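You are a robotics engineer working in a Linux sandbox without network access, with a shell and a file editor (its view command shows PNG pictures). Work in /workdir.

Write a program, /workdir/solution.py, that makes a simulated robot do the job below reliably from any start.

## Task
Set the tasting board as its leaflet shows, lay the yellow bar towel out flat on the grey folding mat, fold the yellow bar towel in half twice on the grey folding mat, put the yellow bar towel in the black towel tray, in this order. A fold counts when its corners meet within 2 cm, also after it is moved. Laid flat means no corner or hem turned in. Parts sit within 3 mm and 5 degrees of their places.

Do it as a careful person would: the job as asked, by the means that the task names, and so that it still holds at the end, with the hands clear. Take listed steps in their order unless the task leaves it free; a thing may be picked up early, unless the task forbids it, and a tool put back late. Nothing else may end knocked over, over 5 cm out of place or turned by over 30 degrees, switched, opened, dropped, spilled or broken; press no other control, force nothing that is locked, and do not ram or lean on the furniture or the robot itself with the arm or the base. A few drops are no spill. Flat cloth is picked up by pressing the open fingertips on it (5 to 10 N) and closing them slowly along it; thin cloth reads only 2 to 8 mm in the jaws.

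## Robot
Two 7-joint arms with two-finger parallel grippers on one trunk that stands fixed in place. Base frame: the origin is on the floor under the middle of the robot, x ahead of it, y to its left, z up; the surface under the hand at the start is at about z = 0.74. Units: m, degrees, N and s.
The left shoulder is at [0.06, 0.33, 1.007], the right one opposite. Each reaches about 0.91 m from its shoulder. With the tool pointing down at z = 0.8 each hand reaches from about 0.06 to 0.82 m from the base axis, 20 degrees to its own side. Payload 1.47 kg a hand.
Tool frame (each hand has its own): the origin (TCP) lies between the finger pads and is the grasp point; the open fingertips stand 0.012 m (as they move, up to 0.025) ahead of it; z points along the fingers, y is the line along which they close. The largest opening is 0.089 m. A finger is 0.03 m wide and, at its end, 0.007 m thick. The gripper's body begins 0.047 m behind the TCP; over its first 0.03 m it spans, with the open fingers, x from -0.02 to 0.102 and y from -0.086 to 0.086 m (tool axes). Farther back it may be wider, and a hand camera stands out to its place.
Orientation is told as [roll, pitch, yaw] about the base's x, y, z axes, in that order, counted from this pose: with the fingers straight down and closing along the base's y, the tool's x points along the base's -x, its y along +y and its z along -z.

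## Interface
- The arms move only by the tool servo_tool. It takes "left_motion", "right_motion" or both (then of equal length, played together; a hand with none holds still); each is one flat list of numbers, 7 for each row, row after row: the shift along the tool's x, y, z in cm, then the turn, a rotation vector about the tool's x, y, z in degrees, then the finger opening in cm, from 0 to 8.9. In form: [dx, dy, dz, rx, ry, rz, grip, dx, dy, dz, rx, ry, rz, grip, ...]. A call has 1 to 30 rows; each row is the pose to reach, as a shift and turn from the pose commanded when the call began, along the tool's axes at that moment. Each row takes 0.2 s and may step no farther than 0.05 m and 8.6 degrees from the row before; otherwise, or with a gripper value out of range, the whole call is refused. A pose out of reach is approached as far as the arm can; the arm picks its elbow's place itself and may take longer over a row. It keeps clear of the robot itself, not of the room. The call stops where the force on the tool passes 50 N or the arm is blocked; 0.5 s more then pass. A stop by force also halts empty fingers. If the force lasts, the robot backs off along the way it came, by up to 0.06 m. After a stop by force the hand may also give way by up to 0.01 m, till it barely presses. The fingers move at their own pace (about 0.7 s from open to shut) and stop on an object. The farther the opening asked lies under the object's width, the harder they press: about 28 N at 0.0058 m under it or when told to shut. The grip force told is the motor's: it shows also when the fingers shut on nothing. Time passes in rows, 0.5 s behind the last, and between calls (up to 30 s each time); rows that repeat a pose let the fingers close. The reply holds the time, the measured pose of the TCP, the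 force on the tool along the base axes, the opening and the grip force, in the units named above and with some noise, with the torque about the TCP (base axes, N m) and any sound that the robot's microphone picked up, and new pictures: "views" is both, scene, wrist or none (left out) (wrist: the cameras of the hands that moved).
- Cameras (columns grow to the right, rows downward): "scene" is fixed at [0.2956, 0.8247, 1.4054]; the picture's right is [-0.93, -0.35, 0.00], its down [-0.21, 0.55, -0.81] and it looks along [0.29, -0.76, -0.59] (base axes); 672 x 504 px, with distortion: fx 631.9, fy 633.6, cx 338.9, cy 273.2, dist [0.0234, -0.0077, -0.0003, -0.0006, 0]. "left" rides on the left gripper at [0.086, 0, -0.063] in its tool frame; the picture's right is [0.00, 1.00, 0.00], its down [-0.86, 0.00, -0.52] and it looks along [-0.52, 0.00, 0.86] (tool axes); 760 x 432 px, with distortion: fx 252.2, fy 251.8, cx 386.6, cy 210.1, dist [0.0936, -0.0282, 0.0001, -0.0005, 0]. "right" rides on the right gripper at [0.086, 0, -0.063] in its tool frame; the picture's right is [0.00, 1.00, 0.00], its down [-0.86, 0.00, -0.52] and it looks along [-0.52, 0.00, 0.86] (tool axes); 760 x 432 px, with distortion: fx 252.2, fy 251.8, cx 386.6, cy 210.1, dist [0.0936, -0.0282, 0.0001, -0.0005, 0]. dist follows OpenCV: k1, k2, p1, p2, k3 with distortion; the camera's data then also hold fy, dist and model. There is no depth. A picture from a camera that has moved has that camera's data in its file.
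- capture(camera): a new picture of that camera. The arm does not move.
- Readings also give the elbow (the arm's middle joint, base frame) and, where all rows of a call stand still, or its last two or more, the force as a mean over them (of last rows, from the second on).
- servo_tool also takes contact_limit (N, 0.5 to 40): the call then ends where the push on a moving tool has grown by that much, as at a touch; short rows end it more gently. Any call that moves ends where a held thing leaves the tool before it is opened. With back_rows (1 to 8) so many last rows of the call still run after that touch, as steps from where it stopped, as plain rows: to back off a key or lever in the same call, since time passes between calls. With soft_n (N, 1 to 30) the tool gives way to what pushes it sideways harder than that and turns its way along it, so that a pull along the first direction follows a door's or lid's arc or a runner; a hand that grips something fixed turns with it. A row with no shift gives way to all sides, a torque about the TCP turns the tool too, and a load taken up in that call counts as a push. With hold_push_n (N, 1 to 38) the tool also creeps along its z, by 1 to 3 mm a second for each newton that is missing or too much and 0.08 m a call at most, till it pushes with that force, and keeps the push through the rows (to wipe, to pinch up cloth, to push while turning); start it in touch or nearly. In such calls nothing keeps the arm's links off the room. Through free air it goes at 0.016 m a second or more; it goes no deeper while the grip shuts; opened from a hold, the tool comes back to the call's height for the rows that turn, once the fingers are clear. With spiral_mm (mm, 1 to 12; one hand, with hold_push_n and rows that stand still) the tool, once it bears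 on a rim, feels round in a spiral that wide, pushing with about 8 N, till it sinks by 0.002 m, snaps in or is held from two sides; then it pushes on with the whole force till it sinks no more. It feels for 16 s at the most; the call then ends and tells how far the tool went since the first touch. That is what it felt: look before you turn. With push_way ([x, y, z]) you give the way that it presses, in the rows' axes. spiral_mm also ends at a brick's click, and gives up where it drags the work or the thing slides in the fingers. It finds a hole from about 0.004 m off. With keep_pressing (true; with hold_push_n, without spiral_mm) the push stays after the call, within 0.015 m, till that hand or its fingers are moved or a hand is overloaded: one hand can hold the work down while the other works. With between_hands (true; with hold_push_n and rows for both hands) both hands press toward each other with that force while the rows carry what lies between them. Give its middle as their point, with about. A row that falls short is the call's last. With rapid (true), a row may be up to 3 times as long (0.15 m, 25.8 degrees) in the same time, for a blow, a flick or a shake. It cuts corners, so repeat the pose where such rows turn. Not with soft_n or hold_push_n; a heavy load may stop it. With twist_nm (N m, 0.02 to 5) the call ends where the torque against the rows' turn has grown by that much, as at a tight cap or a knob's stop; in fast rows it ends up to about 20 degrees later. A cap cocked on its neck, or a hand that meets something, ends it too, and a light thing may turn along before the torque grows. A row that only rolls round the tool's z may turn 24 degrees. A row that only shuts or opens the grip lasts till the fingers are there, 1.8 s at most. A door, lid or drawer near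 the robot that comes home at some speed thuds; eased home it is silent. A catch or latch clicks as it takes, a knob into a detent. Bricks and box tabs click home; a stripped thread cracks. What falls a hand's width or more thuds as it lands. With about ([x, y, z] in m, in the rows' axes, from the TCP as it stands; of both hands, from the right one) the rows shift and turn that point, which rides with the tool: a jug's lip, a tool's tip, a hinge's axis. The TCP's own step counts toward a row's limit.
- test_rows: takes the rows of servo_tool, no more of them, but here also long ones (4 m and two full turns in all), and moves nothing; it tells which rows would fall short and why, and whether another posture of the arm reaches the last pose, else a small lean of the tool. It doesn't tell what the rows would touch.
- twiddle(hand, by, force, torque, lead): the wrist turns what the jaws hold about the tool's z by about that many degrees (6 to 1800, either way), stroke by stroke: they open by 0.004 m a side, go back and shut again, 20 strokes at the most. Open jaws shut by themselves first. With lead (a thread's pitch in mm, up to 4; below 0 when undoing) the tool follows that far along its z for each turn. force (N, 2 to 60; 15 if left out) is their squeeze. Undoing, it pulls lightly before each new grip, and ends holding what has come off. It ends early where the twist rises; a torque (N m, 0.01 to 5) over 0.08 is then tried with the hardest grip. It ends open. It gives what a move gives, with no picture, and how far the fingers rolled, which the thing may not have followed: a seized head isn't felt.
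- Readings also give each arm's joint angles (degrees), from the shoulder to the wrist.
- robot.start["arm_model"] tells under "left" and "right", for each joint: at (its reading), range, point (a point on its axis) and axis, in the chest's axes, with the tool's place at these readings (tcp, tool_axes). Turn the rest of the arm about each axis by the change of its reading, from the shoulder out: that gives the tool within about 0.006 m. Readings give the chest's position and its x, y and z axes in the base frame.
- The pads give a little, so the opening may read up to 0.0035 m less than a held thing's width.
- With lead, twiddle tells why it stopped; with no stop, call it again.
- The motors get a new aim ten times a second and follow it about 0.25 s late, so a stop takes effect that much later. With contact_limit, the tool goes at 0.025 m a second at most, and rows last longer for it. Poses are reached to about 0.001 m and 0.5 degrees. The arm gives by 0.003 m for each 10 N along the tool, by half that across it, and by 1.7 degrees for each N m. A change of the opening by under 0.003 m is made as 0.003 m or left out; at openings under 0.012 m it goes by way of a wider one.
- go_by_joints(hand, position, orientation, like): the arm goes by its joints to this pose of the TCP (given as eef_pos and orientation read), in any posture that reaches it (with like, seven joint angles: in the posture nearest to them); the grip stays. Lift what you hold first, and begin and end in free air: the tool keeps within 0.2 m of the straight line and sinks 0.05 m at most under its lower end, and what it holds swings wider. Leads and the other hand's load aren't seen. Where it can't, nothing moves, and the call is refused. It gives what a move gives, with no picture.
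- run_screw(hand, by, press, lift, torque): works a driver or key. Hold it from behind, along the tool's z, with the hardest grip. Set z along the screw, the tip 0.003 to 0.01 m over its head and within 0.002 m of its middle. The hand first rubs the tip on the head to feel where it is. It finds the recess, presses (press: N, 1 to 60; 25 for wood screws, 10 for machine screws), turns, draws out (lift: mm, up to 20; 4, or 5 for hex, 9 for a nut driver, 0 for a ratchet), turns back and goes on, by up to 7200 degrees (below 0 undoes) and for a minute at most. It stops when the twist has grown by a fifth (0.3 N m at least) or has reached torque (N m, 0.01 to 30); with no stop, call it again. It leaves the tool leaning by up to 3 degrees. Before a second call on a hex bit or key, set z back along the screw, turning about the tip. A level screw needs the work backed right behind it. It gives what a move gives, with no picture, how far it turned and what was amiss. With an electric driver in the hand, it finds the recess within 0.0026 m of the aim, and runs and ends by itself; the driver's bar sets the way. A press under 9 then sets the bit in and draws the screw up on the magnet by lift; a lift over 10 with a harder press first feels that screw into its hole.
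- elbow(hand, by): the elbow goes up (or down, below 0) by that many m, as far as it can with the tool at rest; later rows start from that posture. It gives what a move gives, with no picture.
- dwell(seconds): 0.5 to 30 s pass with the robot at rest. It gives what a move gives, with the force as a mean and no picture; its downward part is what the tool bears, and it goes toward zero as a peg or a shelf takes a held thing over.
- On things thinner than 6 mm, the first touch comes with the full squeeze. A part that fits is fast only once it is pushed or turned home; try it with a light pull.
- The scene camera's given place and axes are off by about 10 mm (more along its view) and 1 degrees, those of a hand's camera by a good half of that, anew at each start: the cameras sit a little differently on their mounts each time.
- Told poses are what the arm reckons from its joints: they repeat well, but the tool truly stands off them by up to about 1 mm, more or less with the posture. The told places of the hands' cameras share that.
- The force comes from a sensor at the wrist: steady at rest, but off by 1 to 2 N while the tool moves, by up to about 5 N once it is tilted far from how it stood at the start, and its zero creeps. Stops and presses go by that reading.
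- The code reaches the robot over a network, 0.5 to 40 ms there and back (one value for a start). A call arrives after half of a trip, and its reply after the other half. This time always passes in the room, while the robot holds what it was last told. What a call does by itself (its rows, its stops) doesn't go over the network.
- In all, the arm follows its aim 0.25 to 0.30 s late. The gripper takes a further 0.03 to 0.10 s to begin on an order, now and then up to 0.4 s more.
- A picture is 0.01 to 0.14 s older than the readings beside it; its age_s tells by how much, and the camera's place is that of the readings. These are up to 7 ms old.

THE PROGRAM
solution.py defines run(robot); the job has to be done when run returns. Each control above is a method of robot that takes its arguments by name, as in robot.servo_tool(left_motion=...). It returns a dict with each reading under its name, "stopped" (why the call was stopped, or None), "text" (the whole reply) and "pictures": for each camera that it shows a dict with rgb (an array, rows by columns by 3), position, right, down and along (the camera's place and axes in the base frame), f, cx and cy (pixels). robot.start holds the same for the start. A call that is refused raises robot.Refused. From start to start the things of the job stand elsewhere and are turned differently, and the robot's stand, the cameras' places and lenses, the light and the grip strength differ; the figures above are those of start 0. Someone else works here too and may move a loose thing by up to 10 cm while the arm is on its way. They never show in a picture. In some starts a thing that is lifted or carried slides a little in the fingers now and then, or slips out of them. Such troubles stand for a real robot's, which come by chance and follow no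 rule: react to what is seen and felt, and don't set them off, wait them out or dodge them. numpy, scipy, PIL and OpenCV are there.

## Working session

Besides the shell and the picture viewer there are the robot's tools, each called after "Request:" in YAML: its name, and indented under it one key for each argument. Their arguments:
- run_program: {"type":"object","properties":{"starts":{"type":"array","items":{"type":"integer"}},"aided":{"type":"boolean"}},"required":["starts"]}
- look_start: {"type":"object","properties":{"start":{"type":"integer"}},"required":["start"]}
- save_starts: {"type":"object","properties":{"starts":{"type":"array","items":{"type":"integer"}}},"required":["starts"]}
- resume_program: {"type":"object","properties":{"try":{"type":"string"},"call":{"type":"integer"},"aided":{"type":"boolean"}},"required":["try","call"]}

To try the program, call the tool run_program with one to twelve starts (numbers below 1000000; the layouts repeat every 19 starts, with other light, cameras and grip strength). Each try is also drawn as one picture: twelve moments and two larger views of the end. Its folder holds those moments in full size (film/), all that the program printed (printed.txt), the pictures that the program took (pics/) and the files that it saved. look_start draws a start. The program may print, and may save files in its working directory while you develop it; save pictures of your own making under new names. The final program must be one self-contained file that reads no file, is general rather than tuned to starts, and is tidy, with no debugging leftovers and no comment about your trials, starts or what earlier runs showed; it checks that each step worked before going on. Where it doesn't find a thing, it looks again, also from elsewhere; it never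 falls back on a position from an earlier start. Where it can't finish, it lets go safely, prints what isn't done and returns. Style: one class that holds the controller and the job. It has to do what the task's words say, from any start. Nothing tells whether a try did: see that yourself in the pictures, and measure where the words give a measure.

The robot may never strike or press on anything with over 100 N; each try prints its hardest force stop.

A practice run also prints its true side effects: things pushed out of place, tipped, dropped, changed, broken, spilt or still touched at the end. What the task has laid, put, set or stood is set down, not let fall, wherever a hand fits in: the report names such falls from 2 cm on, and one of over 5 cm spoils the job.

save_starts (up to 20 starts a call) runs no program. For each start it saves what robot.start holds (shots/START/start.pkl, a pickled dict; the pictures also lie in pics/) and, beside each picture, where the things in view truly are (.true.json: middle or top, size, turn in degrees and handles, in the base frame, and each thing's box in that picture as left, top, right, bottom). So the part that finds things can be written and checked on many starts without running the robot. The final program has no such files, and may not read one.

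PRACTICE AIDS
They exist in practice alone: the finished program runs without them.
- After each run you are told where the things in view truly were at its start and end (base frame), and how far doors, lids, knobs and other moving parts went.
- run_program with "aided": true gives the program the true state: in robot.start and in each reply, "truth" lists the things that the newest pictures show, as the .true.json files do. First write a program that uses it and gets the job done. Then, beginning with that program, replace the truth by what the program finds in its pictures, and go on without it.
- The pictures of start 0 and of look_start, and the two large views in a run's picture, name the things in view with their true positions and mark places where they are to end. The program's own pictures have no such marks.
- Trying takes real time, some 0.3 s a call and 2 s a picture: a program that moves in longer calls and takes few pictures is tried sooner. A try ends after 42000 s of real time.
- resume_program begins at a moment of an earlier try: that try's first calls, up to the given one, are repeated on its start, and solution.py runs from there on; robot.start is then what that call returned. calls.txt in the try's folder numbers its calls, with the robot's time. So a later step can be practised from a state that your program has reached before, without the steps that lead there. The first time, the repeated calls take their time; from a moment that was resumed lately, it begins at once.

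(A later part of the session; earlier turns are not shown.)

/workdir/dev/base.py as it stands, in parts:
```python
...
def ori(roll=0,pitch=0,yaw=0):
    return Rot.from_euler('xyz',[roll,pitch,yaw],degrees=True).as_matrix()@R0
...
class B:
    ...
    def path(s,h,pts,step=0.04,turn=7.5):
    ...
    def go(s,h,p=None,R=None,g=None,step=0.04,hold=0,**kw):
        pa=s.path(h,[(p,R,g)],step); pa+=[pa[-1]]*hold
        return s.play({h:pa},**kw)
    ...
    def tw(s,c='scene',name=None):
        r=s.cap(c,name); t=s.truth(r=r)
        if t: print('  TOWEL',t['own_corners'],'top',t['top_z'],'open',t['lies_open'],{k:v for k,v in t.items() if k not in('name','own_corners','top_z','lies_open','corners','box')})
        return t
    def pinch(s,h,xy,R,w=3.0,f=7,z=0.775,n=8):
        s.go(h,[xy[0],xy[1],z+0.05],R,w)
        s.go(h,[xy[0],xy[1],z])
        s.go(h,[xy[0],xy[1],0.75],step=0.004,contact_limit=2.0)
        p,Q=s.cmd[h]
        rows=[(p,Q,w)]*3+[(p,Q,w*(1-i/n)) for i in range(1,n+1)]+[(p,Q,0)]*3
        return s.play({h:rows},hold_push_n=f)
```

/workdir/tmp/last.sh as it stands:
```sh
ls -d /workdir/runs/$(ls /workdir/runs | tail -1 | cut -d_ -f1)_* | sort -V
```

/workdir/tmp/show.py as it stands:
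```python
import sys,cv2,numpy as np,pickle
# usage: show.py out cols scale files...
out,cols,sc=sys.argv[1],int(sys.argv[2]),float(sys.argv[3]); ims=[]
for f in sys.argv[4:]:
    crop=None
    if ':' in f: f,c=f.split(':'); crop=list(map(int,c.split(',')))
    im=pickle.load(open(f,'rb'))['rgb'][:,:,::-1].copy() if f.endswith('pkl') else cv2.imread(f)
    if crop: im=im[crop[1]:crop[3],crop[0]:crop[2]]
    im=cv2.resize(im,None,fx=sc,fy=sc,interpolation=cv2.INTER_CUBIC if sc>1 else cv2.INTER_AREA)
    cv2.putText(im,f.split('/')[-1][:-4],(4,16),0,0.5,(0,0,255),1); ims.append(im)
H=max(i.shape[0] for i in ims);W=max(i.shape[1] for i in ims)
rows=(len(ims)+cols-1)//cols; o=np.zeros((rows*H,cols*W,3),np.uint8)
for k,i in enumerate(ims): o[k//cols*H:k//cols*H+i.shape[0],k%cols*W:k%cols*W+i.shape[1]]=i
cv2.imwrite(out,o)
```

Request:
run_program:
  starts: [0]
  aided: true

```text
start 0: the program ran to its end; ended at 43 s after 26 calls; force stops 0; side effects: none; picture: runs/005_start0/film.png
truly, at the start (base frame, m): tasting board middle [0.52, 0.165, 0.752], turned -94.0 degrees; orange tasting cup middle [0.397, 0.114, 0.766], turned 87.0 degrees; orange name sign middle [0.336, 0.132, 0.78], turned -95.0 degrees; green tasting cup middle [0.402, 0.278, 0.766], turned 32.0 degrees; green name sign middle [0.297, 0.345, 0.78], turned 101.0 degrees; purple tasting cup middle [0.405, 0.195, 0.766], turned 90.0 degrees; purple name sign middle [0.54, 0.342, 0.78], turned 102.0 degrees; cocoa shaker middle [0.329, 0.018, 0.769], turned 163.0 degrees; yellow bar towel middle [0.714, -0.174, 0.745], its own corners [[0.669, 0.013, 0.741], [0.736, -0.127, 0.743], [0.731, -0.258, 0.744], [0.666, -0.054, 0.742]], 44% lying open; grey folding mat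 top [0.47, -0.25, 0.74], turned 90.0 degrees; black towel tray inside top [0.72, 0.205, 0.744], turned 90.0 degrees; black towel tray middle [0.72, 0.205, 0.752], turned -90.0 degrees
truly, at the end (base frame, m): tasting board middle [0.52, 0.165, 0.752], turned -94.0 degrees; orange tasting cup middle [0.397, 0.114, 0.766], turned 87.0 degrees; orange name sign middle [0.336, 0.132, 0.78], turned -95.0 degrees; green tasting cup middle [0.402, 0.278, 0.766], turned 32.0 degrees; green name sign middle [0.297, 0.345, 0.78], turned 101.0 degrees; purple tasting cup middle [0.405, 0.195, 0.766], turned 90.0 degrees; purple name sign middle [0.54, 0.342, 0.78], turned 102.0 degrees; cocoa shaker middle [0.329, 0.018, 0.769], turned 163.0 degrees; yellow bar towel middle [0.457, -0.123, 0.747], its own corners [[0.233, -0.084, 0.718], [0.411, -0.172, 0.741], [0.641, -0.238, 0.742], [0.521, -0.037, 0.741]], 43% lying open; grey folding mat top [0.47, -0.25, 0.74], turned 90.0 degrees; black towel tray inside top [0.72, 0.205, 0.744], turned 90.0 degrees
0.0062 F [0.6, 0.1, 0.0] w 0.0019 27.9 real 11.6
  TOWEL [[0.553, -0.122, 1.262], [0.56, -0.192, 1.024], [0.637, -0.15, 0.817], [0.56, -0.153, 0.91]] top 1.284 open 0.11 {'centre': [0.578, -0.119, 1.036]}
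SHORT right [ 0.25 -0.4   1.  ] ['right hand out of reach, approached as far as the arm can: row 5 (row 5: joint 2, 7 at its end (1 is at the shoulder); short by 0.004 m and 2.0 degrees)']
right t 22.1 pos [0.3272, -0.4779, 1.0005] [6.8, -28.7, 18.3] err 0.0000 F [0.4, -0.1, 0.1] w 0.0888 0.0 real 4.4
  TOWEL [[0.553, -0.122, 1.262], [0.529, -0.175, 1.023], [0.556, -0.186, 0.818], [0.518, -0.101, 0.907]] top 1.284 open 0.1 {'centre': [0.57, -0.127, 1.036]}
SHORT right [ 0.55 -0.5   1.  ] ['right hand out of reach, approached as far as the arm can: row 1 (row 1: joint 2, 7 at its end (1 is at the shoulder); short by 0.021 m and 7.0 degrees)']
right t 22.8 pos [0.329, -0.4772, 1.0005] [7.0, -28.4, 18.3] err 0.0000 F [0.0, -0.3, -0.2] w 0.0888 0.1 real 2.0
  TOWEL [[0.553, -0.122, 1.262], [0.555, -0.189, 1.024], [0.595, -0.179, 0.817], [0.516, -0.131, 0.908]] top 1.284 open 0.1 {'centre': [0.573, -0.124, 1.036]}
right t 24.5 pos [0.2995, -0.6004, 1.0999] [0.3, -0.2, 0.0] err 0.0006 F [0.3, -0.5, -0.5] w 0.0888 0.1 real 4.3
LAY
left t 26.4 pos [0.6626, -0.161, 1.2424] [0.8, -69.5, -0.4] err 0.0081 F [0.4, 0.3, -0.1] w 0.0019 27.7 real 5.6
left t 30.9 pos [0.2792, -0.0993, 0.7963] [0.6, -19.6, -0.1] err 0.0038 F [1.0, 0.0, 0.1] w 0.0019 27.8 real 14.9
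  TOWEL [[0.287, -0.099, 0.774], [0.438, -0.173, 0.741], [0.667, -0.238, 0.742], [0.54, -0.04, 0.741]] top 0.788 open 0.4 {'centre': [0.483, -0.123, 0.75]}
left t 32.2 pos [0.2584, -0.1003, 0.7717] [0.3, 0.5, 0.3] err 0.0037 F [0.2, 0.0, 0.7] w 0.0019 28.1 real 4.5
left t 34.0 pos [0.2584, -0.1002, 0.7717] [0.3, 0.5, 0.3] err 0.0037 F [0.2, 0.0, 0.2] w 0.0497 0.0 real 4.3
left t 36.9 pos [0.3005, -0.0026, 1.0466] [0.3, 0.6, 0.3] err 0.0043 F [0.1, -0.1, -0.4] w 0.0497 0.0 real 3.6
left t 39.8 pos [0.3004, 0.2983, 1.0489] [0.2, 0.5, 0.3] err 0.0021 F [0.3, 0.0, 0.2] w 0.0497 0.0 real 2.0
  TOWEL [[0.233, -0.084, 0.718], [0.411, -0.172, 0.741], [0.641, -0.238, 0.742], [0.521, -0.037, 0.741]] top 0.781 open 0.43 {'centre': [0.457, -0.123, 0.747]}
right t 42.8 pos [0.5001, -0.1993, 1.0513] [-0.3, 14.9, -0.2] err 0.0015 F [0.6, -0.3, 0.0] w 0.0888 0.0 real 1.7
  TOWEL [[0.233, -0.084, 0.718], [0.411, -0.172, 0.741], [0.641, -0.238, 0.742], [0.521, -0.037, 0.741]] top 0.781 open 0.43 {'centre': [0.457, -0.123, 0.747]}
```

```bash
cd /workdir; R=$(tmp/last.sh); grep -E 'SHORT' $R/printed.txt; python3 tmp/show.py tmp/a.png 3 0.85 $R/cap_00[1-9]*
```

```text
SHORT right [ 0.25 -0.4   1.  ] ['right hand out of reach, approached as far as the arm can: row 5 (row 5: joint 2, 7 at its end (1 is at the shoulder); short by 0.004 m and 2.0 degrees)']
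SHORT right [ 0.55 -0.5   1.  ] ['right hand out of reach, approached as far as the arm can: row 1 (row 1: joint 2, 7 at its end (1 is at the shoulder); short by 0.021 m and 7.0 degrees)']
```

View /workdir/tmp/a.png

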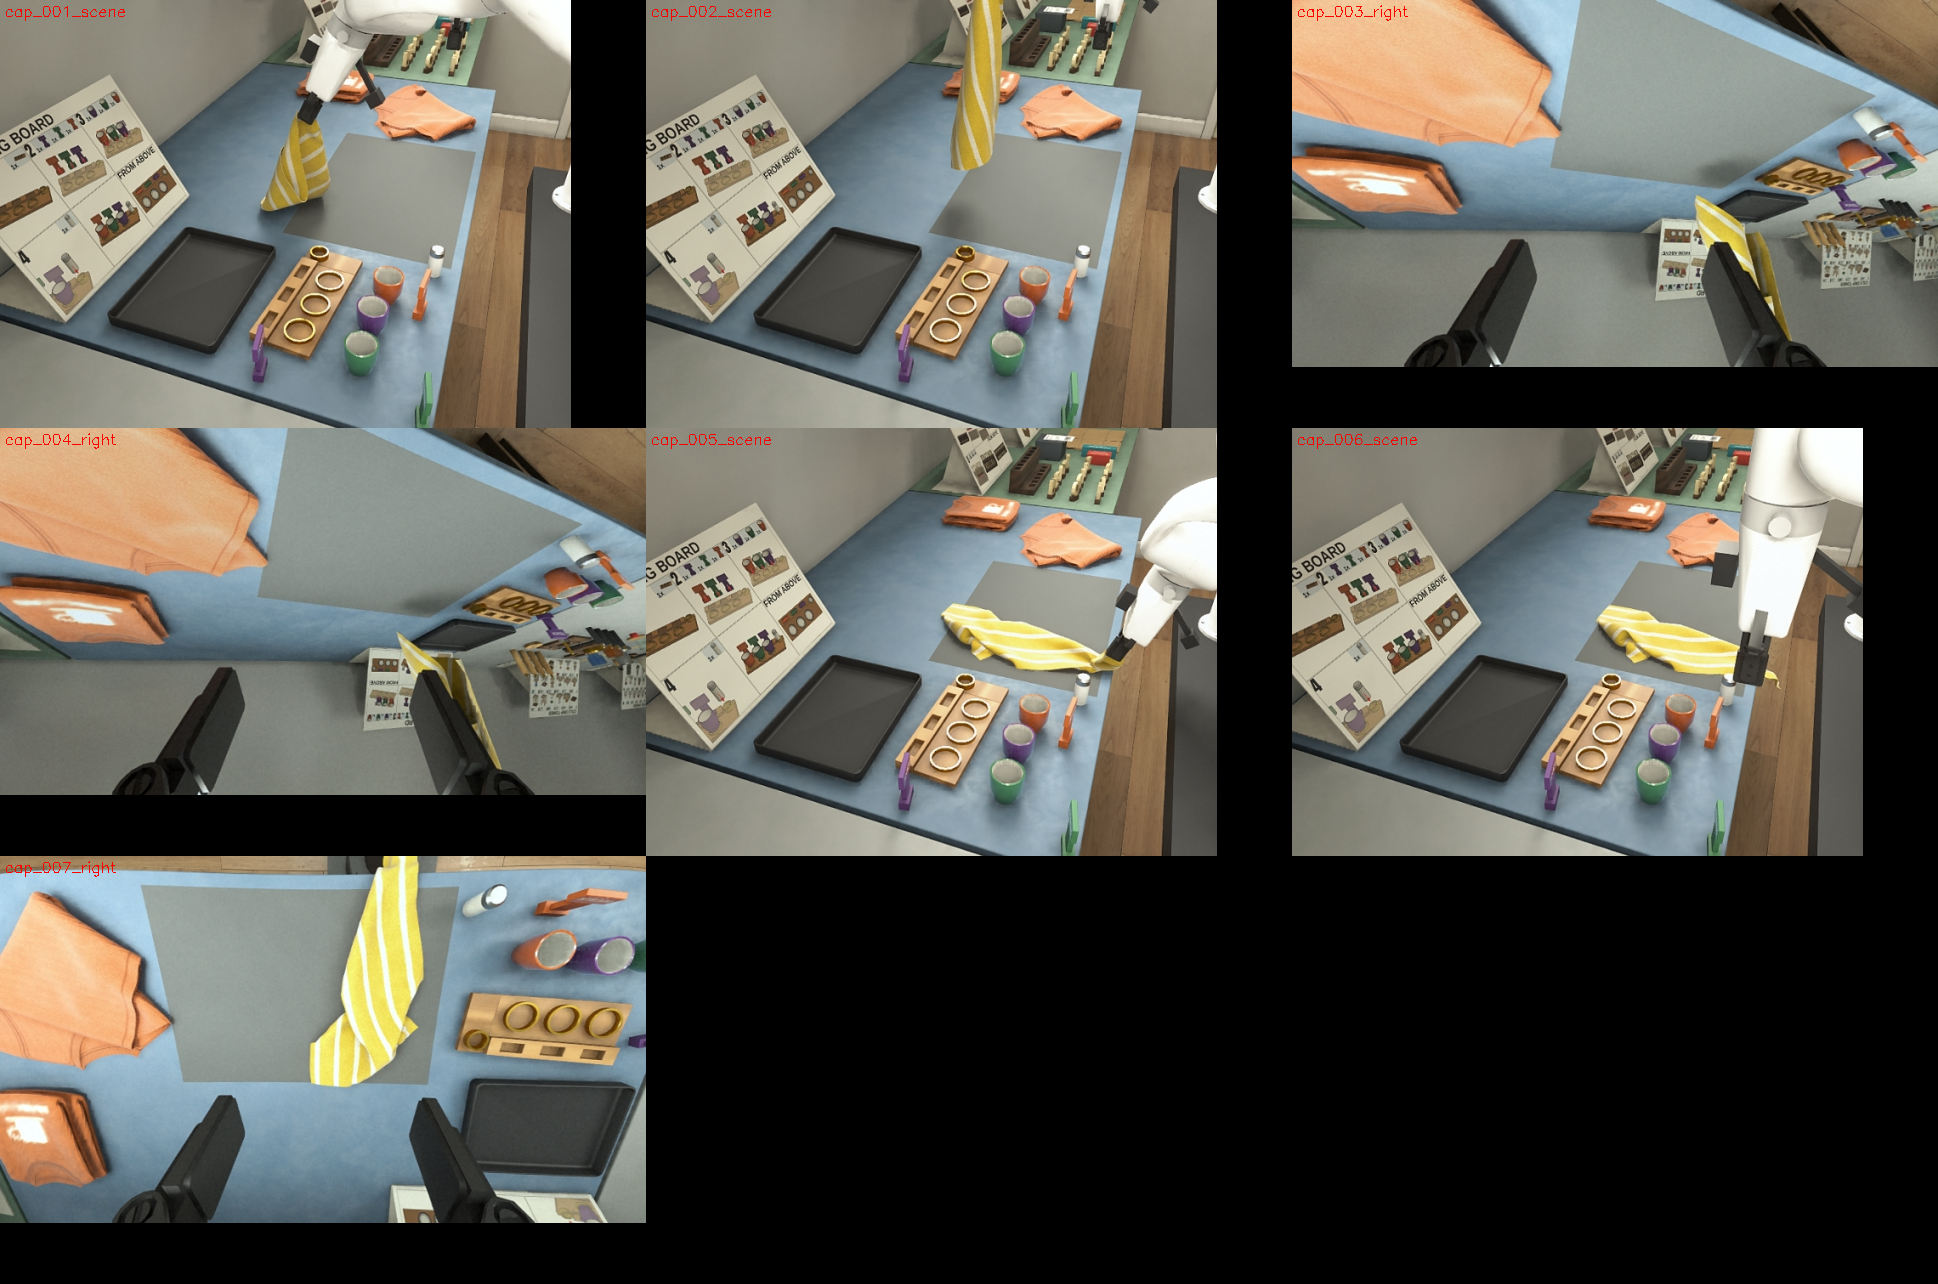

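```bash
cd /workdir; cat > solution.py <<'E'
import sys; sys.path.insert(0,'/workdir/dev')
from base import *
def run(robot):
    k=int(os.getcwd().split('start')[-1])//19
    b=B(robot)
    b.go('left',[0.40,0.40,1.0])
    t=b.tw(); Bc=np.array(t['own_corners'][1])
    d=np.array([np.cos(np.radians(-140)),np.sin(np.radians(-140))]); yaw=-50
    off,w,f={0:(0.035,5,7),1:(0.03,4.5,2),2:(0.015,5,2),3:(0.015,5,7),4:(0.025,4,1),5:(0.03,6,4)}[k]
    b.pinch('right',Bc[:2]+d*off,ori(0,0,yaw),w=w,f=f,z=0.78)
    b.tw('right')
    b.go('right',b.cmd['right'][0]+[-0.02,-0.02,0.06],step=0.02)
    b.go('right',b.cmd['right'][0]+[-0.06,-0.04,0.05],step=0.02); b.tw('right');b.tw()
E
```

```text
(no output)
```

Request:
run_program:
  starts: [5,24,43,62,81,100]
  aided: true

```text
start 5: the program ran to its end; ended at 14 s after 11 calls; force stops 0; side effects: bar towel is still touched; picture: runs/006_start5/film.png
truly, at the start (base frame, m): tasting board middle [0.421, 0.145, 0.752], turned -84.0 degrees; orange tasting cup middle [0.258, 0.206, 0.766], turned 91.0 degrees; orange name sign middle [0.282, 0.427, 0.78], turned -8.0 degrees; green tasting cup middle [0.235, 0.364, 0.766], turned -144.0 degrees; green name sign middle [0.314, 0.289, 0.78], turned 112.0 degrees; purple tasting cup middle [0.261, 0.136, 0.766], turned 3.0 degrees; purple name sign middle [0.318, 0.133, 0.78], turned -104.0 degrees; cocoa shaker middle [0.342, 0.428, 0.769], turned -96.0 degrees; yellow bar towel middle [0.634, -0.072, 0.744], its own corners [[0.592, 0.116, 0.741], [0.657, -0.024, 0.743], [0.652, -0.154, 0.743], [0.588, 0.049, 0.742]], 44% lying open; grey folding mat top [0.37, -0.15, 0.74], turned 90.0 degrees; black towel tray inside top [0.62, 0.305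, 0.744], turned 90.0 degrees; black towel tray middle [0.62, 0.305, 0.752], turned -90.0 degrees
truly, at the end (base frame, m): tasting board middle [0.421, 0.145, 0.752], turned -84.0 degrees; orange tasting cup middle [0.258, 0.206, 0.766], turned 91.0 degrees; orange name sign middle [0.282, 0.427, 0.78], turned -8.0 degrees; green tasting cup middle [0.235, 0.364, 0.766], turned -144.0 degrees; green name sign middle [0.314, 0.289, 0.78], turned 112.0 degrees; purple tasting cup middle [0.261, 0.136, 0.766], turned 3.0 degrees; purple name sign middle [0.318, 0.133, 0.78], turned -104.0 degrees; cocoa shaker middle [0.342, 0.428, 0.769], turned -96.0 degrees; yellow bar towel middle [0.619, -0.078, 0.76], its own corners [[0.553, 0.106, 0.742], [0.556, -0.103, 0.837], [0.653, -0.156, 0.744], [0.566, 0.042, 0.75]], 44% lying open; grey folding mat top [0.37, -0.15, 0.74], turned 90.0 degrees; black towel tray inside top [0.62, 0.305, 0.744], turned 90.0 degrees; black towel tray middle [0.62, 0.305, 0.752], turned -90.0 degrees; valve rod middle [0.55, 0.75, 0.781], turned -90.0 degrees; short post middle [0.475, 0.775, 0.779], turned 90.0 degrees
left t 1.3 pos [0.3995, 0.3997, 0.9999] [0.0, -0.1, 0.0] err 0.0006 F [0.2, 0.1, 0.1] w 0.0888 0.0 real 0.9
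  TOWEL [[0.592, 0.116, 0.741], [0.657, -0.024, 0.743], [0.652, -0.154, 0.743], [0.588, 0.049, 0.742]] top 0.766 open 0.44 {'centre': [0.634, -0.072, 0.744]}
right t 3.5 pos [0.6296, -0.0465, 0.8292] [0.0, -0.2, -49.8] err 0.0010 F [0.1, -0.5, -0.3] w 0.0501 0.1 real 1.4
right t 4.4 pos [0.6302, -0.0463, 0.7797] [0.0, -0.3, -49.7] err 0.0004 F [-0.1, 0.2, 0.3] w 0.0501 0.0 real 0.6
SHORT right [ 0.63018844 -0.04649757  0.75      ] ["stopped in row 6 (right hand): the force on the tool changed by as much as was asked; the commanded pose now lies on the row's line, as far along as the tool got"]
STOP stopped in row 6 (right hand): the force on the tool changed by as much as was asked; the commanded pose now lies on the row's line, as far along as the tool got
right t 6.2 pos [0.6307, -0.0459, 0.7661] [0.0, -0.3, -49.7] err 0.0000 F [-0.3, -0.4, 1.3] w 0.0501 0.4 real 3.9
right t 11.1 pos [0.6313, -0.0456, 0.7673] [0.5, -0.1, -49.8] err 0.0000 F [0.4, 0.3, 6.5] w 0.0023 28.2 real 23.7
  TOWEL [[0.594, 0.119, 0.741], [0.641, -0.038, 0.742], [0.662, -0.149, 0.744], [0.597, 0.055, 0.742]] top 0.765 open 0.4 {'centre': [0.638, -0.067, 0.745]}
right t 12.4 pos [0.6094, -0.0661, 0.822] [0.1, 0.0, -49.8] err 0.0057 F [-0.1, 0.1, 0.1] w 0.0023 28.0 real 5.5
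right t 14.1 pos [0.5507, -0.1059, 0.8725] [0.1, -0.1, -49.8] err 0.0048 F [0.2, 0.2, -0.2] w 0.0023 27.5 real 6.5
  TOWEL [[0.553, 0.106, 0.742], [0.556, -0.103, 0.837], [0.653, -0.156, 0.744], [0.566, 0.042, 0.75]] top 0.869 open 0.44 {'centre': [0.619, -0.078, 0.76]}
  TOWEL [[0.553, 0.106, 0.742], [0.556, -0.103, 0.837], [0.653, -0.156, 0.744], [0.566, 0.042, 0.75]] top 0.869 open 0.44 {'centre': [0.619, -0.078, 0.76]}

start 24: the program ran to its end; ended at 23 s after 11 calls; force stops 0; side effects: bar towel is still touched; picture: runs/006_start24/film.png
truly, at the start (base frame, m): tasting board middle [0.421, 0.146, 0.752], turned -84.0 degrees; orange tasting cup middle [0.258, 0.206, 0.766], turned 91.0 degrees; orange name sign middle [0.282, 0.427, 0.78], turned -8.0 degrees; green tasting cup middle [0.234, 0.364, 0.766], turned -144.0 degrees; green name sign middle [0.314, 0.289, 0.78], turned 112.0 degrees; purple tasting cup middle [0.261, 0.136, 0.766], turned 3.0 degrees; purple name sign middle [0.318, 0.133, 0.78], turned -104.0 degrees; cocoa shaker middle [0.342, 0.428, 0.769], turned -96.0 degrees; yellow bar towel middle [0.634, -0.071, 0.744], its own corners [[0.592, 0.116, 0.741], [0.657, -0.024, 0.743], [0.652, -0.153, 0.743], [0.588, 0.05, 0.742]], 44% lying open; grey folding mat top [0.37, -0.15, 0.74], turned 90.0 degrees; black towel tray inside top [0.62, 0.305, 0.744], turned 90.0 degrees; black towel tray middle [0.62, 0.305, 0.752], turned -90.0 degrees
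truly, at the end (base frame, m): tasting board middle [0.421, 0.146, 0.752], turned -84.0 degrees; orange tasting cup middle [0.258, 0.206, 0.766], turned 91.0 degrees; orange name sign middle [0.282, 0.427, 0.78], turned -8.0 degrees; green tasting cup middle [0.234, 0.364, 0.766], turned -144.0 degrees; green name sign middle [0.314, 0.289, 0.78], turned 112.0 degrees; purple tasting cup middle [0.261, 0.136, 0.766], turned 3.0 degrees; purple name sign middle [0.318, 0.133, 0.78], turned -104.0 degrees; cocoa shaker middle [0.342, 0.428, 0.769], turned -96.0 degrees; yellow bar towel middle [0.622, -0.077, 0.759], its own corners [[0.564, 0.109, 0.742], [0.558, -0.1, 0.844], [0.653, -0.155, 0.744], [0.571, 0.044, 0.752]], 45% lying open; grey folding mat top [0.37, -0.15, 0.74], turned 90.0 degrees; black towel tray inside top [0.62, 0.305, 0.744], turned 90.0 degrees; black towel tray middle [0.62, 0.305, 0.752], turned -90.0 degrees; valve rod middle [0.55, 0.75, 0.781], turned -90.0 degrees; short post middle [0.475, 0.775, 0.779], turned 90.0 degrees
left t 1.2 pos [0.3999, 0.3998, 0.9997] [-0.1, -0.2, 0.1] err 0.0004 F [-0.1, -0.2, -0.1] w 0.0887 0.0 real 0.8
  TOWEL [[0.592, 0.116, 0.741], [0.657, -0.024, 0.743], [0.652, -0.153, 0.743], [0.588, 0.05, 0.742]] top 0.766 open 0.44 {'centre': [0.634, -0.071, 0.744]}
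right t 4.3 pos [0.6348, -0.0436, 0.8317] [0.0, 0.1, -50.0] err 0.0019 F [-0.2, -0.3, -0.1] w 0.0453 0.0 real 1.9
right t 6.0 pos [0.6343, -0.043, 0.7801] [-0.1, 0.1, -50.0] err 0.0004 F [0.0, -0.1, 0.2] w 0.0453 0.1 real 1.1
SHORT right [ 0.63401867 -0.04328363  0.75      ] ["stopped in row 6 (right hand): the force on the tool changed by as much as was asked; the commanded pose now lies on the row's line, as far along as the tool got"]
STOP stopped in row 6 (right hand): the force on the tool changed by as much as was asked; the commanded pose now lies on the row's line, as far along as the tool got
right t 7.8 pos [0.6336, -0.0429, 0.7666] [-0.1, 0.0, -50.0] err 0.0000 F [0.3, 0.2, 0.9] w 0.0453 0.4 real 4.3
right t 19.9 pos [0.6334, -0.0436, 0.7681] [-0.1, 0.0, -50.1] err 0.0000 F [-0.2, -0.1, 1.3] w 0.0025 28.3 real 60.1
  TOWEL [[0.592, 0.117, 0.741], [0.641, -0.038, 0.742], [0.661, -0.151, 0.744], [0.589, 0.051, 0.742]] top 0.766 open 0.42 {'centre': [0.638, -0.069, 0.745]}
right t 21.4 pos [0.6134, -0.0639, 0.8273] [-0.1, 0.0, -50.0] err 0.0009 F [-0.3, -0.5, -0.6] w 0.0025 27.9 real 5.5
right t 23.0 pos [0.5535, -0.1036, 0.8776] [0.0, 0.0, -50.1] err 0.0005 F [0.1, -0.2, -0.2] w 0.0025 28.5 real 5.9
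  TOWEL [[0.564, 0.109, 0.742], [0.558, -0.1, 0.844], [0.653, -0.155, 0.744], [0.571, 0.044, 0.752]] top 0.865 open 0.45 {'centre': [0.622, -0.077, 0.759]}
  TOWEL [[0.564, 0.109, 0.742], [0.558, -0.1, 0.844], [0.653, -0.155, 0.744], [0.571, 0.044, 0.752]] top 0.865 open 0.45 {'centre': [0.622, -0.077, 0.759]}

start 43: the program ran to its end; ended at 16 s after 11 calls; force stops 0; side effects: bar towel is still touched; picture: runs/006_start43/film.png
truly, at the start (base frame, m): tasting board middle [0.421, 0.145, 0.752], turned -84.0 degrees; orange tasting cup middle [0.258, 0.206, 0.766], turned 91.0 degrees; orange name sign middle [0.282, 0.427, 0.78], turned -8.0 degrees; green tasting cup middle [0.235, 0.364, 0.766], turned -144.0 degrees; green name sign middle [0.314, 0.289, 0.78], turned 112.0 degrees; purple tasting cup middle [0.261, 0.136, 0.766], turned 3.0 degrees; purple name sign middle [0.318, 0.133, 0.78], turned -104.0 degrees; cocoa shaker middle [0.342, 0.428, 0.769], turned -96.0 degrees; yellow bar towel middle [0.634, -0.072, 0.744], its own corners [[0.592, 0.116, 0.741], [0.657, -0.024, 0.743], [0.652, -0.154, 0.743], [0.588, 0.049, 0.742]], 44% lying open; grey folding mat top [0.37, -0.15, 0.74], turned 90.0 degrees; black towel tray inside top [0.62, 0.305, 0.744], turned 90.0 degrees; black towel tray middle [0.62, 0.305, 0.752], turned -90.0 degrees
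truly, at the end (base frame, m): tasting board middle [0.421, 0.145, 0.752], turned -84.0 degrees; orange tasting cup middle [0.258, 0.206, 0.766], turned 91.0 degrees; orange name sign middle [0.282, 0.427, 0.78], turned -8.0 degrees; green tasting cup middle [0.235, 0.364, 0.766], turned -144.0 degrees; green name sign middle [0.314, 0.289, 0.78], turned 112.0 degrees; purple tasting cup middle [0.261, 0.136, 0.766], turned 3.0 degrees; purple name sign middle [0.318, 0.133, 0.78], turned -104.0 degrees; cocoa shaker middle [0.342, 0.428, 0.769], turned -96.0 degrees; yellow bar towel middle [0.642, -0.065, 0.754], its own corners [[0.607, 0.128, 0.744], [0.567, -0.095, 0.852], [0.656, -0.152, 0.743], [0.606, 0.063, 0.749]], 45% lying open; grey folding mat top [0.37, -0.15, 0.74], turned 90.0 degrees; black towel tray inside top [0.62, 0.305, 0.744], turned 90.0 degrees; black towel tray middle [0.62, 0.305, 0.752], turned -90.0 degrees; valve rod middle [0.55, 0.75, 0.781], turned -90.0 degrees; short post middle [0.475, 0.775, 0.779], turned 90.0 degrees
left t 1.6 pos [0.3996, 0.4001, 0.9995] [-0.1, -0.1, 0.0] err 0.0006 F [-0.2, -0.1, 0.0] w 0.0888 0.1 real 1.1
  TOWEL [[0.592, 0.116, 0.741], [0.657, -0.024, 0.743], [0.652, -0.154, 0.743], [0.588, 0.049, 0.742]] top 0.766 open 0.44 {'centre': [0.634, -0.072, 0.744]}
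right t 4.8 pos [0.6457, -0.0331, 0.8315] [0.0, -0.2, -49.8] err 0.0016 F [-0.2, 0.0, -0.1] w 0.05 0.0 real 1.9
right t 5.8 pos [0.6451, -0.0335, 0.781] [-0.1, -0.2, -49.8] err 0.0011 F [-0.1, -0.2, -0.2] w 0.05 0.0 real 0.7
SHORT right [ 0.64550933 -0.03364181  0.75      ] ["stopped in row 6 (right hand): the force on the tool changed by as much as was asked; the commanded pose now lies on the row's line, as far along as the tool got"]
STOP stopped in row 6 (right hand): the force on the tool changed by as much as was asked; the commanded pose now lies on the row's line, as far along as the tool got
right t 7.6 pos [0.646, -0.0331, 0.7661] [-0.1, -0.2, -49.8] err 0.0000 F [-0.2, -0.1, 1.2] w 0.05 0.1 real 3.0
right t 12.3 pos [0.6453, -0.0333, 0.768] [-0.2, 0.1, -49.9] err 0.0000 F [0.3, 0.4, 1.9] w 0.0024 21.0 real 19.8
  TOWEL [[0.607, 0.129, 0.741], [0.647, -0.035, 0.744], [0.663, -0.142, 0.743], [0.604, 0.063, 0.742]] top 0.765 open 0.43 {'centre': [0.647, -0.059, 0.745]}
right t 14.5 pos [0.6249, -0.0533, 0.8252] [0.0, 0.0, -49.9] err 0.0028 F [0.0, 0.1, -0.1] w 0.0024 21.0 real 8.2
right t 16.2 pos [0.5647, -0.0936, 0.8752] [0.0, 0.0, -49.9] err 0.0029 F [0.1, 0.3, 0.0] w 0.0024 20.8 real 6.1
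  TOWEL [[0.607, 0.128, 0.744], [0.567, -0.095, 0.852], [0.656, -0.152, 0.743], [0.606, 0.063, 0.749]] top 0.866 open 0.45 {'centre': [0.642, -0.065, 0.754]}
  TOWEL [[0.607, 0.128, 0.744], [0.567, -0.095, 0.852], [0.656, -0.152, 0.743], [0.606, 0.063, 0.749]] top 0.866 open 0.45 {'centre': [0.642, -0.065, 0.754]}

start 62: the program ran to its end; ended at 18 s after 11 calls; force stops 0; side effects: bar towel is still touched; picture: runs/006_start62/film.png
truly, at the start (base frame, m): tasting board middle [0.421, 0.146, 0.752], turned -84.0 degrees; orange tasting cup middle [0.258, 0.206, 0.766], turned 91.0 degrees; orange name sign middle [0.282, 0.427, 0.78], turned -8.0 degrees; green tasting cup middle [0.234, 0.364, 0.766], turned -144.0 degrees; green name sign middle [0.314, 0.289, 0.78], turned 112.0 degrees; purple tasting cup middle [0.261, 0.136, 0.766], turned 3.0 degrees; purple name sign middle [0.318, 0.133, 0.78], turned -104.0 degrees; cocoa shaker middle [0.342, 0.428, 0.769], turned -96.0 degrees; yellow bar towel middle [0.634, -0.071, 0.744], its own corners [[0.592, 0.116, 0.741], [0.657, -0.024, 0.743], [0.652, -0.153, 0.743], [0.588, 0.05, 0.742]], 44% lying open; grey folding mat top [0.37, -0.15, 0.74], turned 90.0 degrees; black towel tray inside top [0.62, 0.305, 0.744], turned 90.0 degrees; black towel tray middle [0.62, 0.305, 0.752], turned -90.0 degrees
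truly, at the end (base frame, m): tasting board middle [0.421, 0.146, 0.752], turned -84.0 degrees; orange tasting cup middle [0.258, 0.206, 0.766], turned 91.0 degrees; orange name sign middle [0.282, 0.427, 0.78], turned -8.0 degrees; green tasting cup middle [0.234, 0.364, 0.766], turned -144.0 degrees; green name sign middle [0.314, 0.289, 0.78], turned 112.0 degrees; purple tasting cup middle [0.261, 0.136, 0.766], turned 3.0 degrees; purple name sign middle [0.318, 0.133, 0.78], turned -104.0 degrees; cocoa shaker middle [0.342, 0.428, 0.769], turned -96.0 degrees; yellow bar towel middle [0.643, -0.064, 0.754], its own corners [[0.605, 0.128, 0.744], [0.567, -0.096, 0.848], [0.657, -0.152, 0.743], [0.605, 0.063, 0.75]], 46% lying open; grey folding mat top [0.37, -0.15, 0.74], turned 90.0 degrees; black towel tray inside top [0.62, 0.305, 0.744], turned 90.0 degrees; black towel tray middle [0.62, 0.305, 0.752], turned -90.0 degrees; valve rod middle [0.55, 0.75, 0.781], turned -90.0 degrees; short post middle [0.475, 0.775, 0.779], turned 90.0 degrees
left t 1.2 pos [0.3994, 0.3998, 1.0002] [-0.1, -0.2, -0.1] err 0.0007 F [0.3, -0.5, -0.1] w 0.0887 0.0 real 0.9
  TOWEL [[0.592, 0.116, 0.741], [0.657, -0.024, 0.743], [0.652, -0.153, 0.743], [0.588, 0.05, 0.742]] top 0.766 open 0.44 {'centre': [0.634, -0.071, 0.744]}
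right t 3.2 pos [0.646, -0.0346, 0.8301] [0.1, -0.1, -50.3] err 0.0011 F [0.7, -0.3, 0.6] w 0.05 0.0 real 1.2
right t 4.1 pos [0.6455, -0.0345, 0.781] [0.2, -0.1, -50.1] err 0.0013 F [0.3, -0.1, 0.3] w 0.05 0.0 real 0.6
SHORT right [ 0.64550933 -0.03364181  0.75      ] ["stopped in row 6 (right hand): the force on the tool changed by as much as was asked; the commanded pose now lies on the row's line, as far along as the tool got"]
STOP stopped in row 6 (right hand): the force on the tool changed by as much as was asked; the commanded pose now lies on the row's line, as far along as the tool got
right t 5.8 pos [0.6459, -0.0343, 0.7664] [0.1, -0.1, -50.1] err 0.0000 F [0.1, 0.3, 1.3] w 0.05 0.4 real 3.1
right t 15.3 pos [0.6471, -0.0339, 0.7678] [-0.1, -0.3, -50.2] err 0.0000 F [-1.2, -1.2, 7.1] w 0.0055 2.5 real 42.3
  TOWEL [[0.605, 0.129, 0.741], [0.649, -0.033, 0.742], [0.666, -0.141, 0.743], [0.604, 0.063, 0.742]] top 0.765 open 0.43 {'centre': [0.649, -0.058, 0.744]}
right t 16.9 pos [0.6257, -0.0549, 0.8233] [0.0, 0.1, -50.2] err 0.0048 F [0.4, 0.0, 0.1] w 0.0025 28.1 real 6.3
right t 18.4 pos [0.5654, -0.0953, 0.8723] [0.0, 0.1, -50.2] err 0.0059 F [0.3, -0.1, -0.4] w 0.0025 28.7 real 5.1
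  TOWEL [[0.605, 0.128, 0.744], [0.567, -0.097, 0.847], [0.657, -0.152, 0.743], [0.605, 0.063, 0.75]] top 0.86 open 0.46 {'centre': [0.643, -0.064, 0.754]}
  TOWEL [[0.605, 0.128, 0.744], [0.567, -0.096, 0.847], [0.657, -0.152, 0.743], [0.605, 0.063, 0.75]] top 0.86 open 0.46 {'centre': [0.643, -0.064, 0.754]}

start 81: the program ran to its end; ended at 14 s after 11 calls; force stops 0; side effects: bar towel is still touched; picture: runs/006_start81/film.png
truly, at the start (base frame, m): tasting board middle [0.421, 0.145, 0.752], turned -84.0 degrees; orange tasting cup middle [0.258, 0.206, 0.766], turned 91.0 degrees; orange name sign middle [0.282, 0.427, 0.78], turned -8.0 degrees; green tasting cup middle [0.235, 0.364, 0.766], turned -144.0 degrees; green name sign middle [0.314, 0.289, 0.78], turned 112.0 degrees; purple tasting cup middle [0.261, 0.136, 0.766], turned 3.0 degrees; purple name sign middle [0.318, 0.133, 0.78], turned -104.0 degrees; cocoa shaker middle [0.342, 0.428, 0.769], turned -96.0 degrees; yellow bar towel middle [0.634, -0.072, 0.744], its own corners [[0.592, 0.116, 0.741], [0.657, -0.024, 0.743], [0.652, -0.154, 0.743], [0.588, 0.049, 0.742]], 44% lying open; grey folding mat top [0.37, -0.15, 0.74], turned 90.0 degrees; black towel tray inside top [0.62, 0.305, 0.744], turned 90.0 degrees; black towel tray middle [0.62, 0.305, 0.752], turned -90.0 degrees
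truly, at the end (base frame, m): tasting board middle [0.421, 0.145, 0.752], turned -84.0 degrees; orange tasting cup middle [0.258, 0.206, 0.766], turned 91.0 degrees; orange name sign middle [0.282, 0.427, 0.78], turned -8.0 degrees; green tasting cup middle [0.235, 0.364, 0.766], turned -144.0 degrees; green name sign middle [0.314, 0.289, 0.78], turned 112.0 degrees; purple tasting cup middle [0.261, 0.136, 0.766], turned 3.0 degrees; purple name sign middle [0.318, 0.133, 0.78], turned -104.0 degrees; cocoa shaker middle [0.342, 0.428, 0.769], turned -96.0 degrees; yellow bar towel middle [0.629, -0.076, 0.758], its own corners [[0.576, 0.11, 0.741], [0.561, -0.097, 0.844], [0.656, -0.154, 0.744], [0.583, 0.047, 0.753]], 45% lying open; grey folding mat top [0.37, -0.15, 0.74], turned 90.0 degrees; black towel tray inside top [0.62, 0.305, 0.744], turned 90.0 degrees; black towel tray middle [0.62, 0.305, 0.752], turned -90.0 degrees; valve rod middle [0.55, 0.75, 0.781], turned -90.0 degrees; short post middle [0.475, 0.775, 0.779], turned 90.0 degrees
left t 1.4 pos [0.3996, 0.4, 0.9989] [0.0, 0.1, 0.0] err 0.0012 F [-0.2, -0.1, -0.4] w 0.0888 0.1 real 0.9
  TOWEL [[0.592, 0.116, 0.741], [0.657, -0.024, 0.743], [0.652, -0.154, 0.743], [0.588, 0.049, 0.742]] top 0.766 open 0.44 {'centre': [0.634, -0.072, 0.744]}
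right t 3.5 pos [0.6385, -0.0406, 0.8307] [-0.1, -0.1, -50.1] err 0.0011 F [0.2, 0.1, -0.1] w 0.0403 0.0 real 1.4
right t 4.6 pos [0.6382, -0.0397, 0.78] [0.0, -0.1, -50.0] err 0.0005 F [0.3, -0.5, -0.6] w 0.0403 0.1 real 0.7
SHORT right [ 0.63784889 -0.04006969  0.75      ] ["stopped in row 5 (right hand): the force on the tool changed by as much as was asked; the commanded pose now lies on the row's line, as far along as the tool got"]
STOP stopped in row 5 (right hand): the force on the tool changed by as much as was asked; the commanded pose now lies on the row's line, as far along as the tool got
right t 6.2 pos [0.6381, -0.0395, 0.7684] [-0.1, -0.1, -50.0] err 0.0000 F [0.3, 0.0, 1.0] w 0.0403 0.1 real 3.3
right t 10.7 pos [0.6379, -0.0399, 0.7689] [-0.2, -0.2, -50.1] err 0.0000 F [0.3, -0.5, 1.5] w 0.0023 28.1 real 20.4
  TOWEL [[0.592, 0.117, 0.741], [0.644, -0.034, 0.742], [0.659, -0.15, 0.744], [0.591, 0.053, 0.742]] top 0.767 open 0.42 {'centre': [0.638, -0.068, 0.745]}
right t 12.1 pos [0.6178, -0.0602, 0.8277] [-0.2, -0.1, -50.1] err 0.0012 F [0.4, 0.2, -0.5] w 0.0023 27.6 real 5.7
right t 13.8 pos [0.5578, -0.1002, 0.8781] [-0.2, -0.1, -50.1] err 0.0009 F [0.3, -0.2, -0.5] w 0.0023 27.8 real 6.2
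  TOWEL [[0.576, 0.11, 0.741], [0.561, -0.097, 0.844], [0.656, -0.154, 0.744], [0.583, 0.047, 0.753]] top 0.864 open 0.45 {'centre': [0.629, -0.076, 0.758]}
  TOWEL [[0.576, 0.11, 0.741], [0.561, -0.097, 0.844], [0.656, -0.154, 0.744], [0.583, 0.047, 0.753]] top 0.864 open 0.45 {'centre': [0.629, -0.076, 0.758]}

start 100: the program ran to its end; ended at 19 s after 11 calls; force stops 0; side effects: bar towel is still touched; picture: runs/006_start100/film.png
truly, at the start (base frame, m): tasting board middle [0.421, 0.145, 0.752], turned -84.0 degrees; orange tasting cup middle [0.258, 0.206, 0.766], turned 91.0 degrees; orange name sign middle [0.282, 0.427, 0.78], turned -8.0 degrees; green tasting cup middle [0.235, 0.364, 0.766], turned -144.0 degrees; green name sign middle [0.314, 0.289, 0.78], turned 112.0 degrees; purple tasting cup middle [0.261, 0.136, 0.766], turned 3.0 degrees; purple name sign middle [0.318, 0.133, 0.78], turned -104.0 degrees; cocoa shaker middle [0.342, 0.428, 0.769], turned -96.0 degrees; yellow bar towel middle [0.634, -0.072, 0.744], its own corners [[0.592, 0.116, 0.741], [0.657, -0.024, 0.743], [0.652, -0.154, 0.743], [0.588, 0.049, 0.742]], 44% lying open; grey folding mat top [0.37, -0.15, 0.74], turned 90.0 degrees; black towel tray inside top [0.62, 0.305, 0.744], turned 90.0 degrees; black towel tray middle [0.62, 0.305, 0.752], turned -90.0 degrees
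truly, at the end (base frame, m): tasting board middle [0.421, 0.145, 0.752], turned -84.0 degrees; orange tasting cup middle [0.258, 0.206, 0.766], turned 91.0 degrees; orange name sign middle [0.282, 0.427, 0.78], turned -8.0 degrees; green tasting cup middle [0.235, 0.364, 0.766], turned -144.0 degrees; green name sign middle [0.314, 0.289, 0.78], turned 112.0 degrees; purple tasting cup middle [0.261, 0.136, 0.766], turned 3.0 degrees; purple name sign middle [0.318, 0.133, 0.78], turned -104.0 degrees; cocoa shaker middle [0.342, 0.428, 0.769], turned -96.0 degrees; yellow bar towel middle [0.583, -0.092, 0.778], its own corners [[0.526, 0.105, 0.741], [0.553, -0.102, 0.855], [0.617, -0.187, 0.776], [0.561, -0.032, 0.771]], 31% lying open; grey folding mat top [0.37, -0.15, 0.74], turned 90.0 degrees; black towel tray inside top [0.62, 0.305, 0.744], turned 90.0 degrees; black towel tray middle [0.62, 0.305, 0.752], turned -90.0 degrees; valve rod middle [0.55, 0.75, 0.781], turned -90.0 degrees; short post middle [0.475, 0.775, 0.779], turned 90.0 degrees
left t 1.6 pos [0.3994, 0.3998, 1.0002] [0.0, -0.2, 0.0] err 0.0007 F [0.3, 0.2, 0.2] w 0.0888 0.2 real 1.1
  TOWEL [[0.592, 0.116, 0.741], [0.657, -0.024, 0.743], [0.652, -0.154, 0.743], [0.588, 0.049, 0.742]] top 0.766 open 0.44 {'centre': [0.634, -0.072, 0.744]}
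right t 4.4 pos [0.6341, -0.0435, 0.8307] [-0.2, 0.0, -50.0] err 0.0007 F [0.2, 0.3, 0.0] w 0.0601 0.0 real 1.7
right t 6.1 pos [0.6338, -0.0429, 0.7802] [-0.2, 0.0, -50.0] err 0.0005 F [-0.4, 0.5, 0.1] w 0.0601 0.1 real 1.1
STOP stopped in row 6 (right hand): the force on the tool changed by as much as was asked; the commanded pose now lies on the row's line, as far along as the tool got
right t 7.9 pos [0.6336, -0.043, 0.7642] [-0.2, 0.0, -50.0] err 0.0000 F [-0.2, 0.2, 0.9] w 0.0601 0.4 real 3.7
right t 16.4 pos [0.6342, -0.0435, 0.7674] [0.1, 0.1, -50.2] err 0.0000 F [-0.9, -0.6, 4.0] w 0.0032 3.3 real 45.0
  TOWEL [[0.606, 0.128, 0.741], [0.634, -0.042, 0.747], [0.661, -0.146, 0.743], [0.632, 0.06, 0.742]] top 0.771 open 0.4 {'centre': [0.644, -0.062, 0.746]}
right t 17.8 pos [0.6132, -0.0638, 0.8249] [0.1, 0.1, -50.2] err 0.0027 F [-0.6, -0.2, -0.6] w 0.0023 27.9 real 5.8
right t 19.4 pos [0.5534, -0.1038, 0.8754] [0.2, 0.1, -50.2] err 0.0022 F [-0.1, 0.1, -0.5] w 0.0023 28.1 real 5.8
  TOWEL [[0.526, 0.105, 0.741], [0.553, -0.102, 0.855], [0.617, -0.187, 0.776], [0.56, -0.032, 0.771]] top 0.879 open 0.31 {'centre': [0.583, -0.092, 0.778]}
  TOWEL [[0.526, 0.105, 0.741], [0.553, -0.102, 0.855], [0.617, -0.187, 0.776], [0.561, -0.032, 0.771]] top 0.879 open 0.31 {'centre': [0.583, -0.092, 0.778]}
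```

```bash
cd /workdir; RS=$(tmp/last.sh); python3 tmp/show.py tmp/a.png 3 0.75 $(for R in $RS; do ls $R/cap_00[123]*; done)
```

```text
(no output)
```

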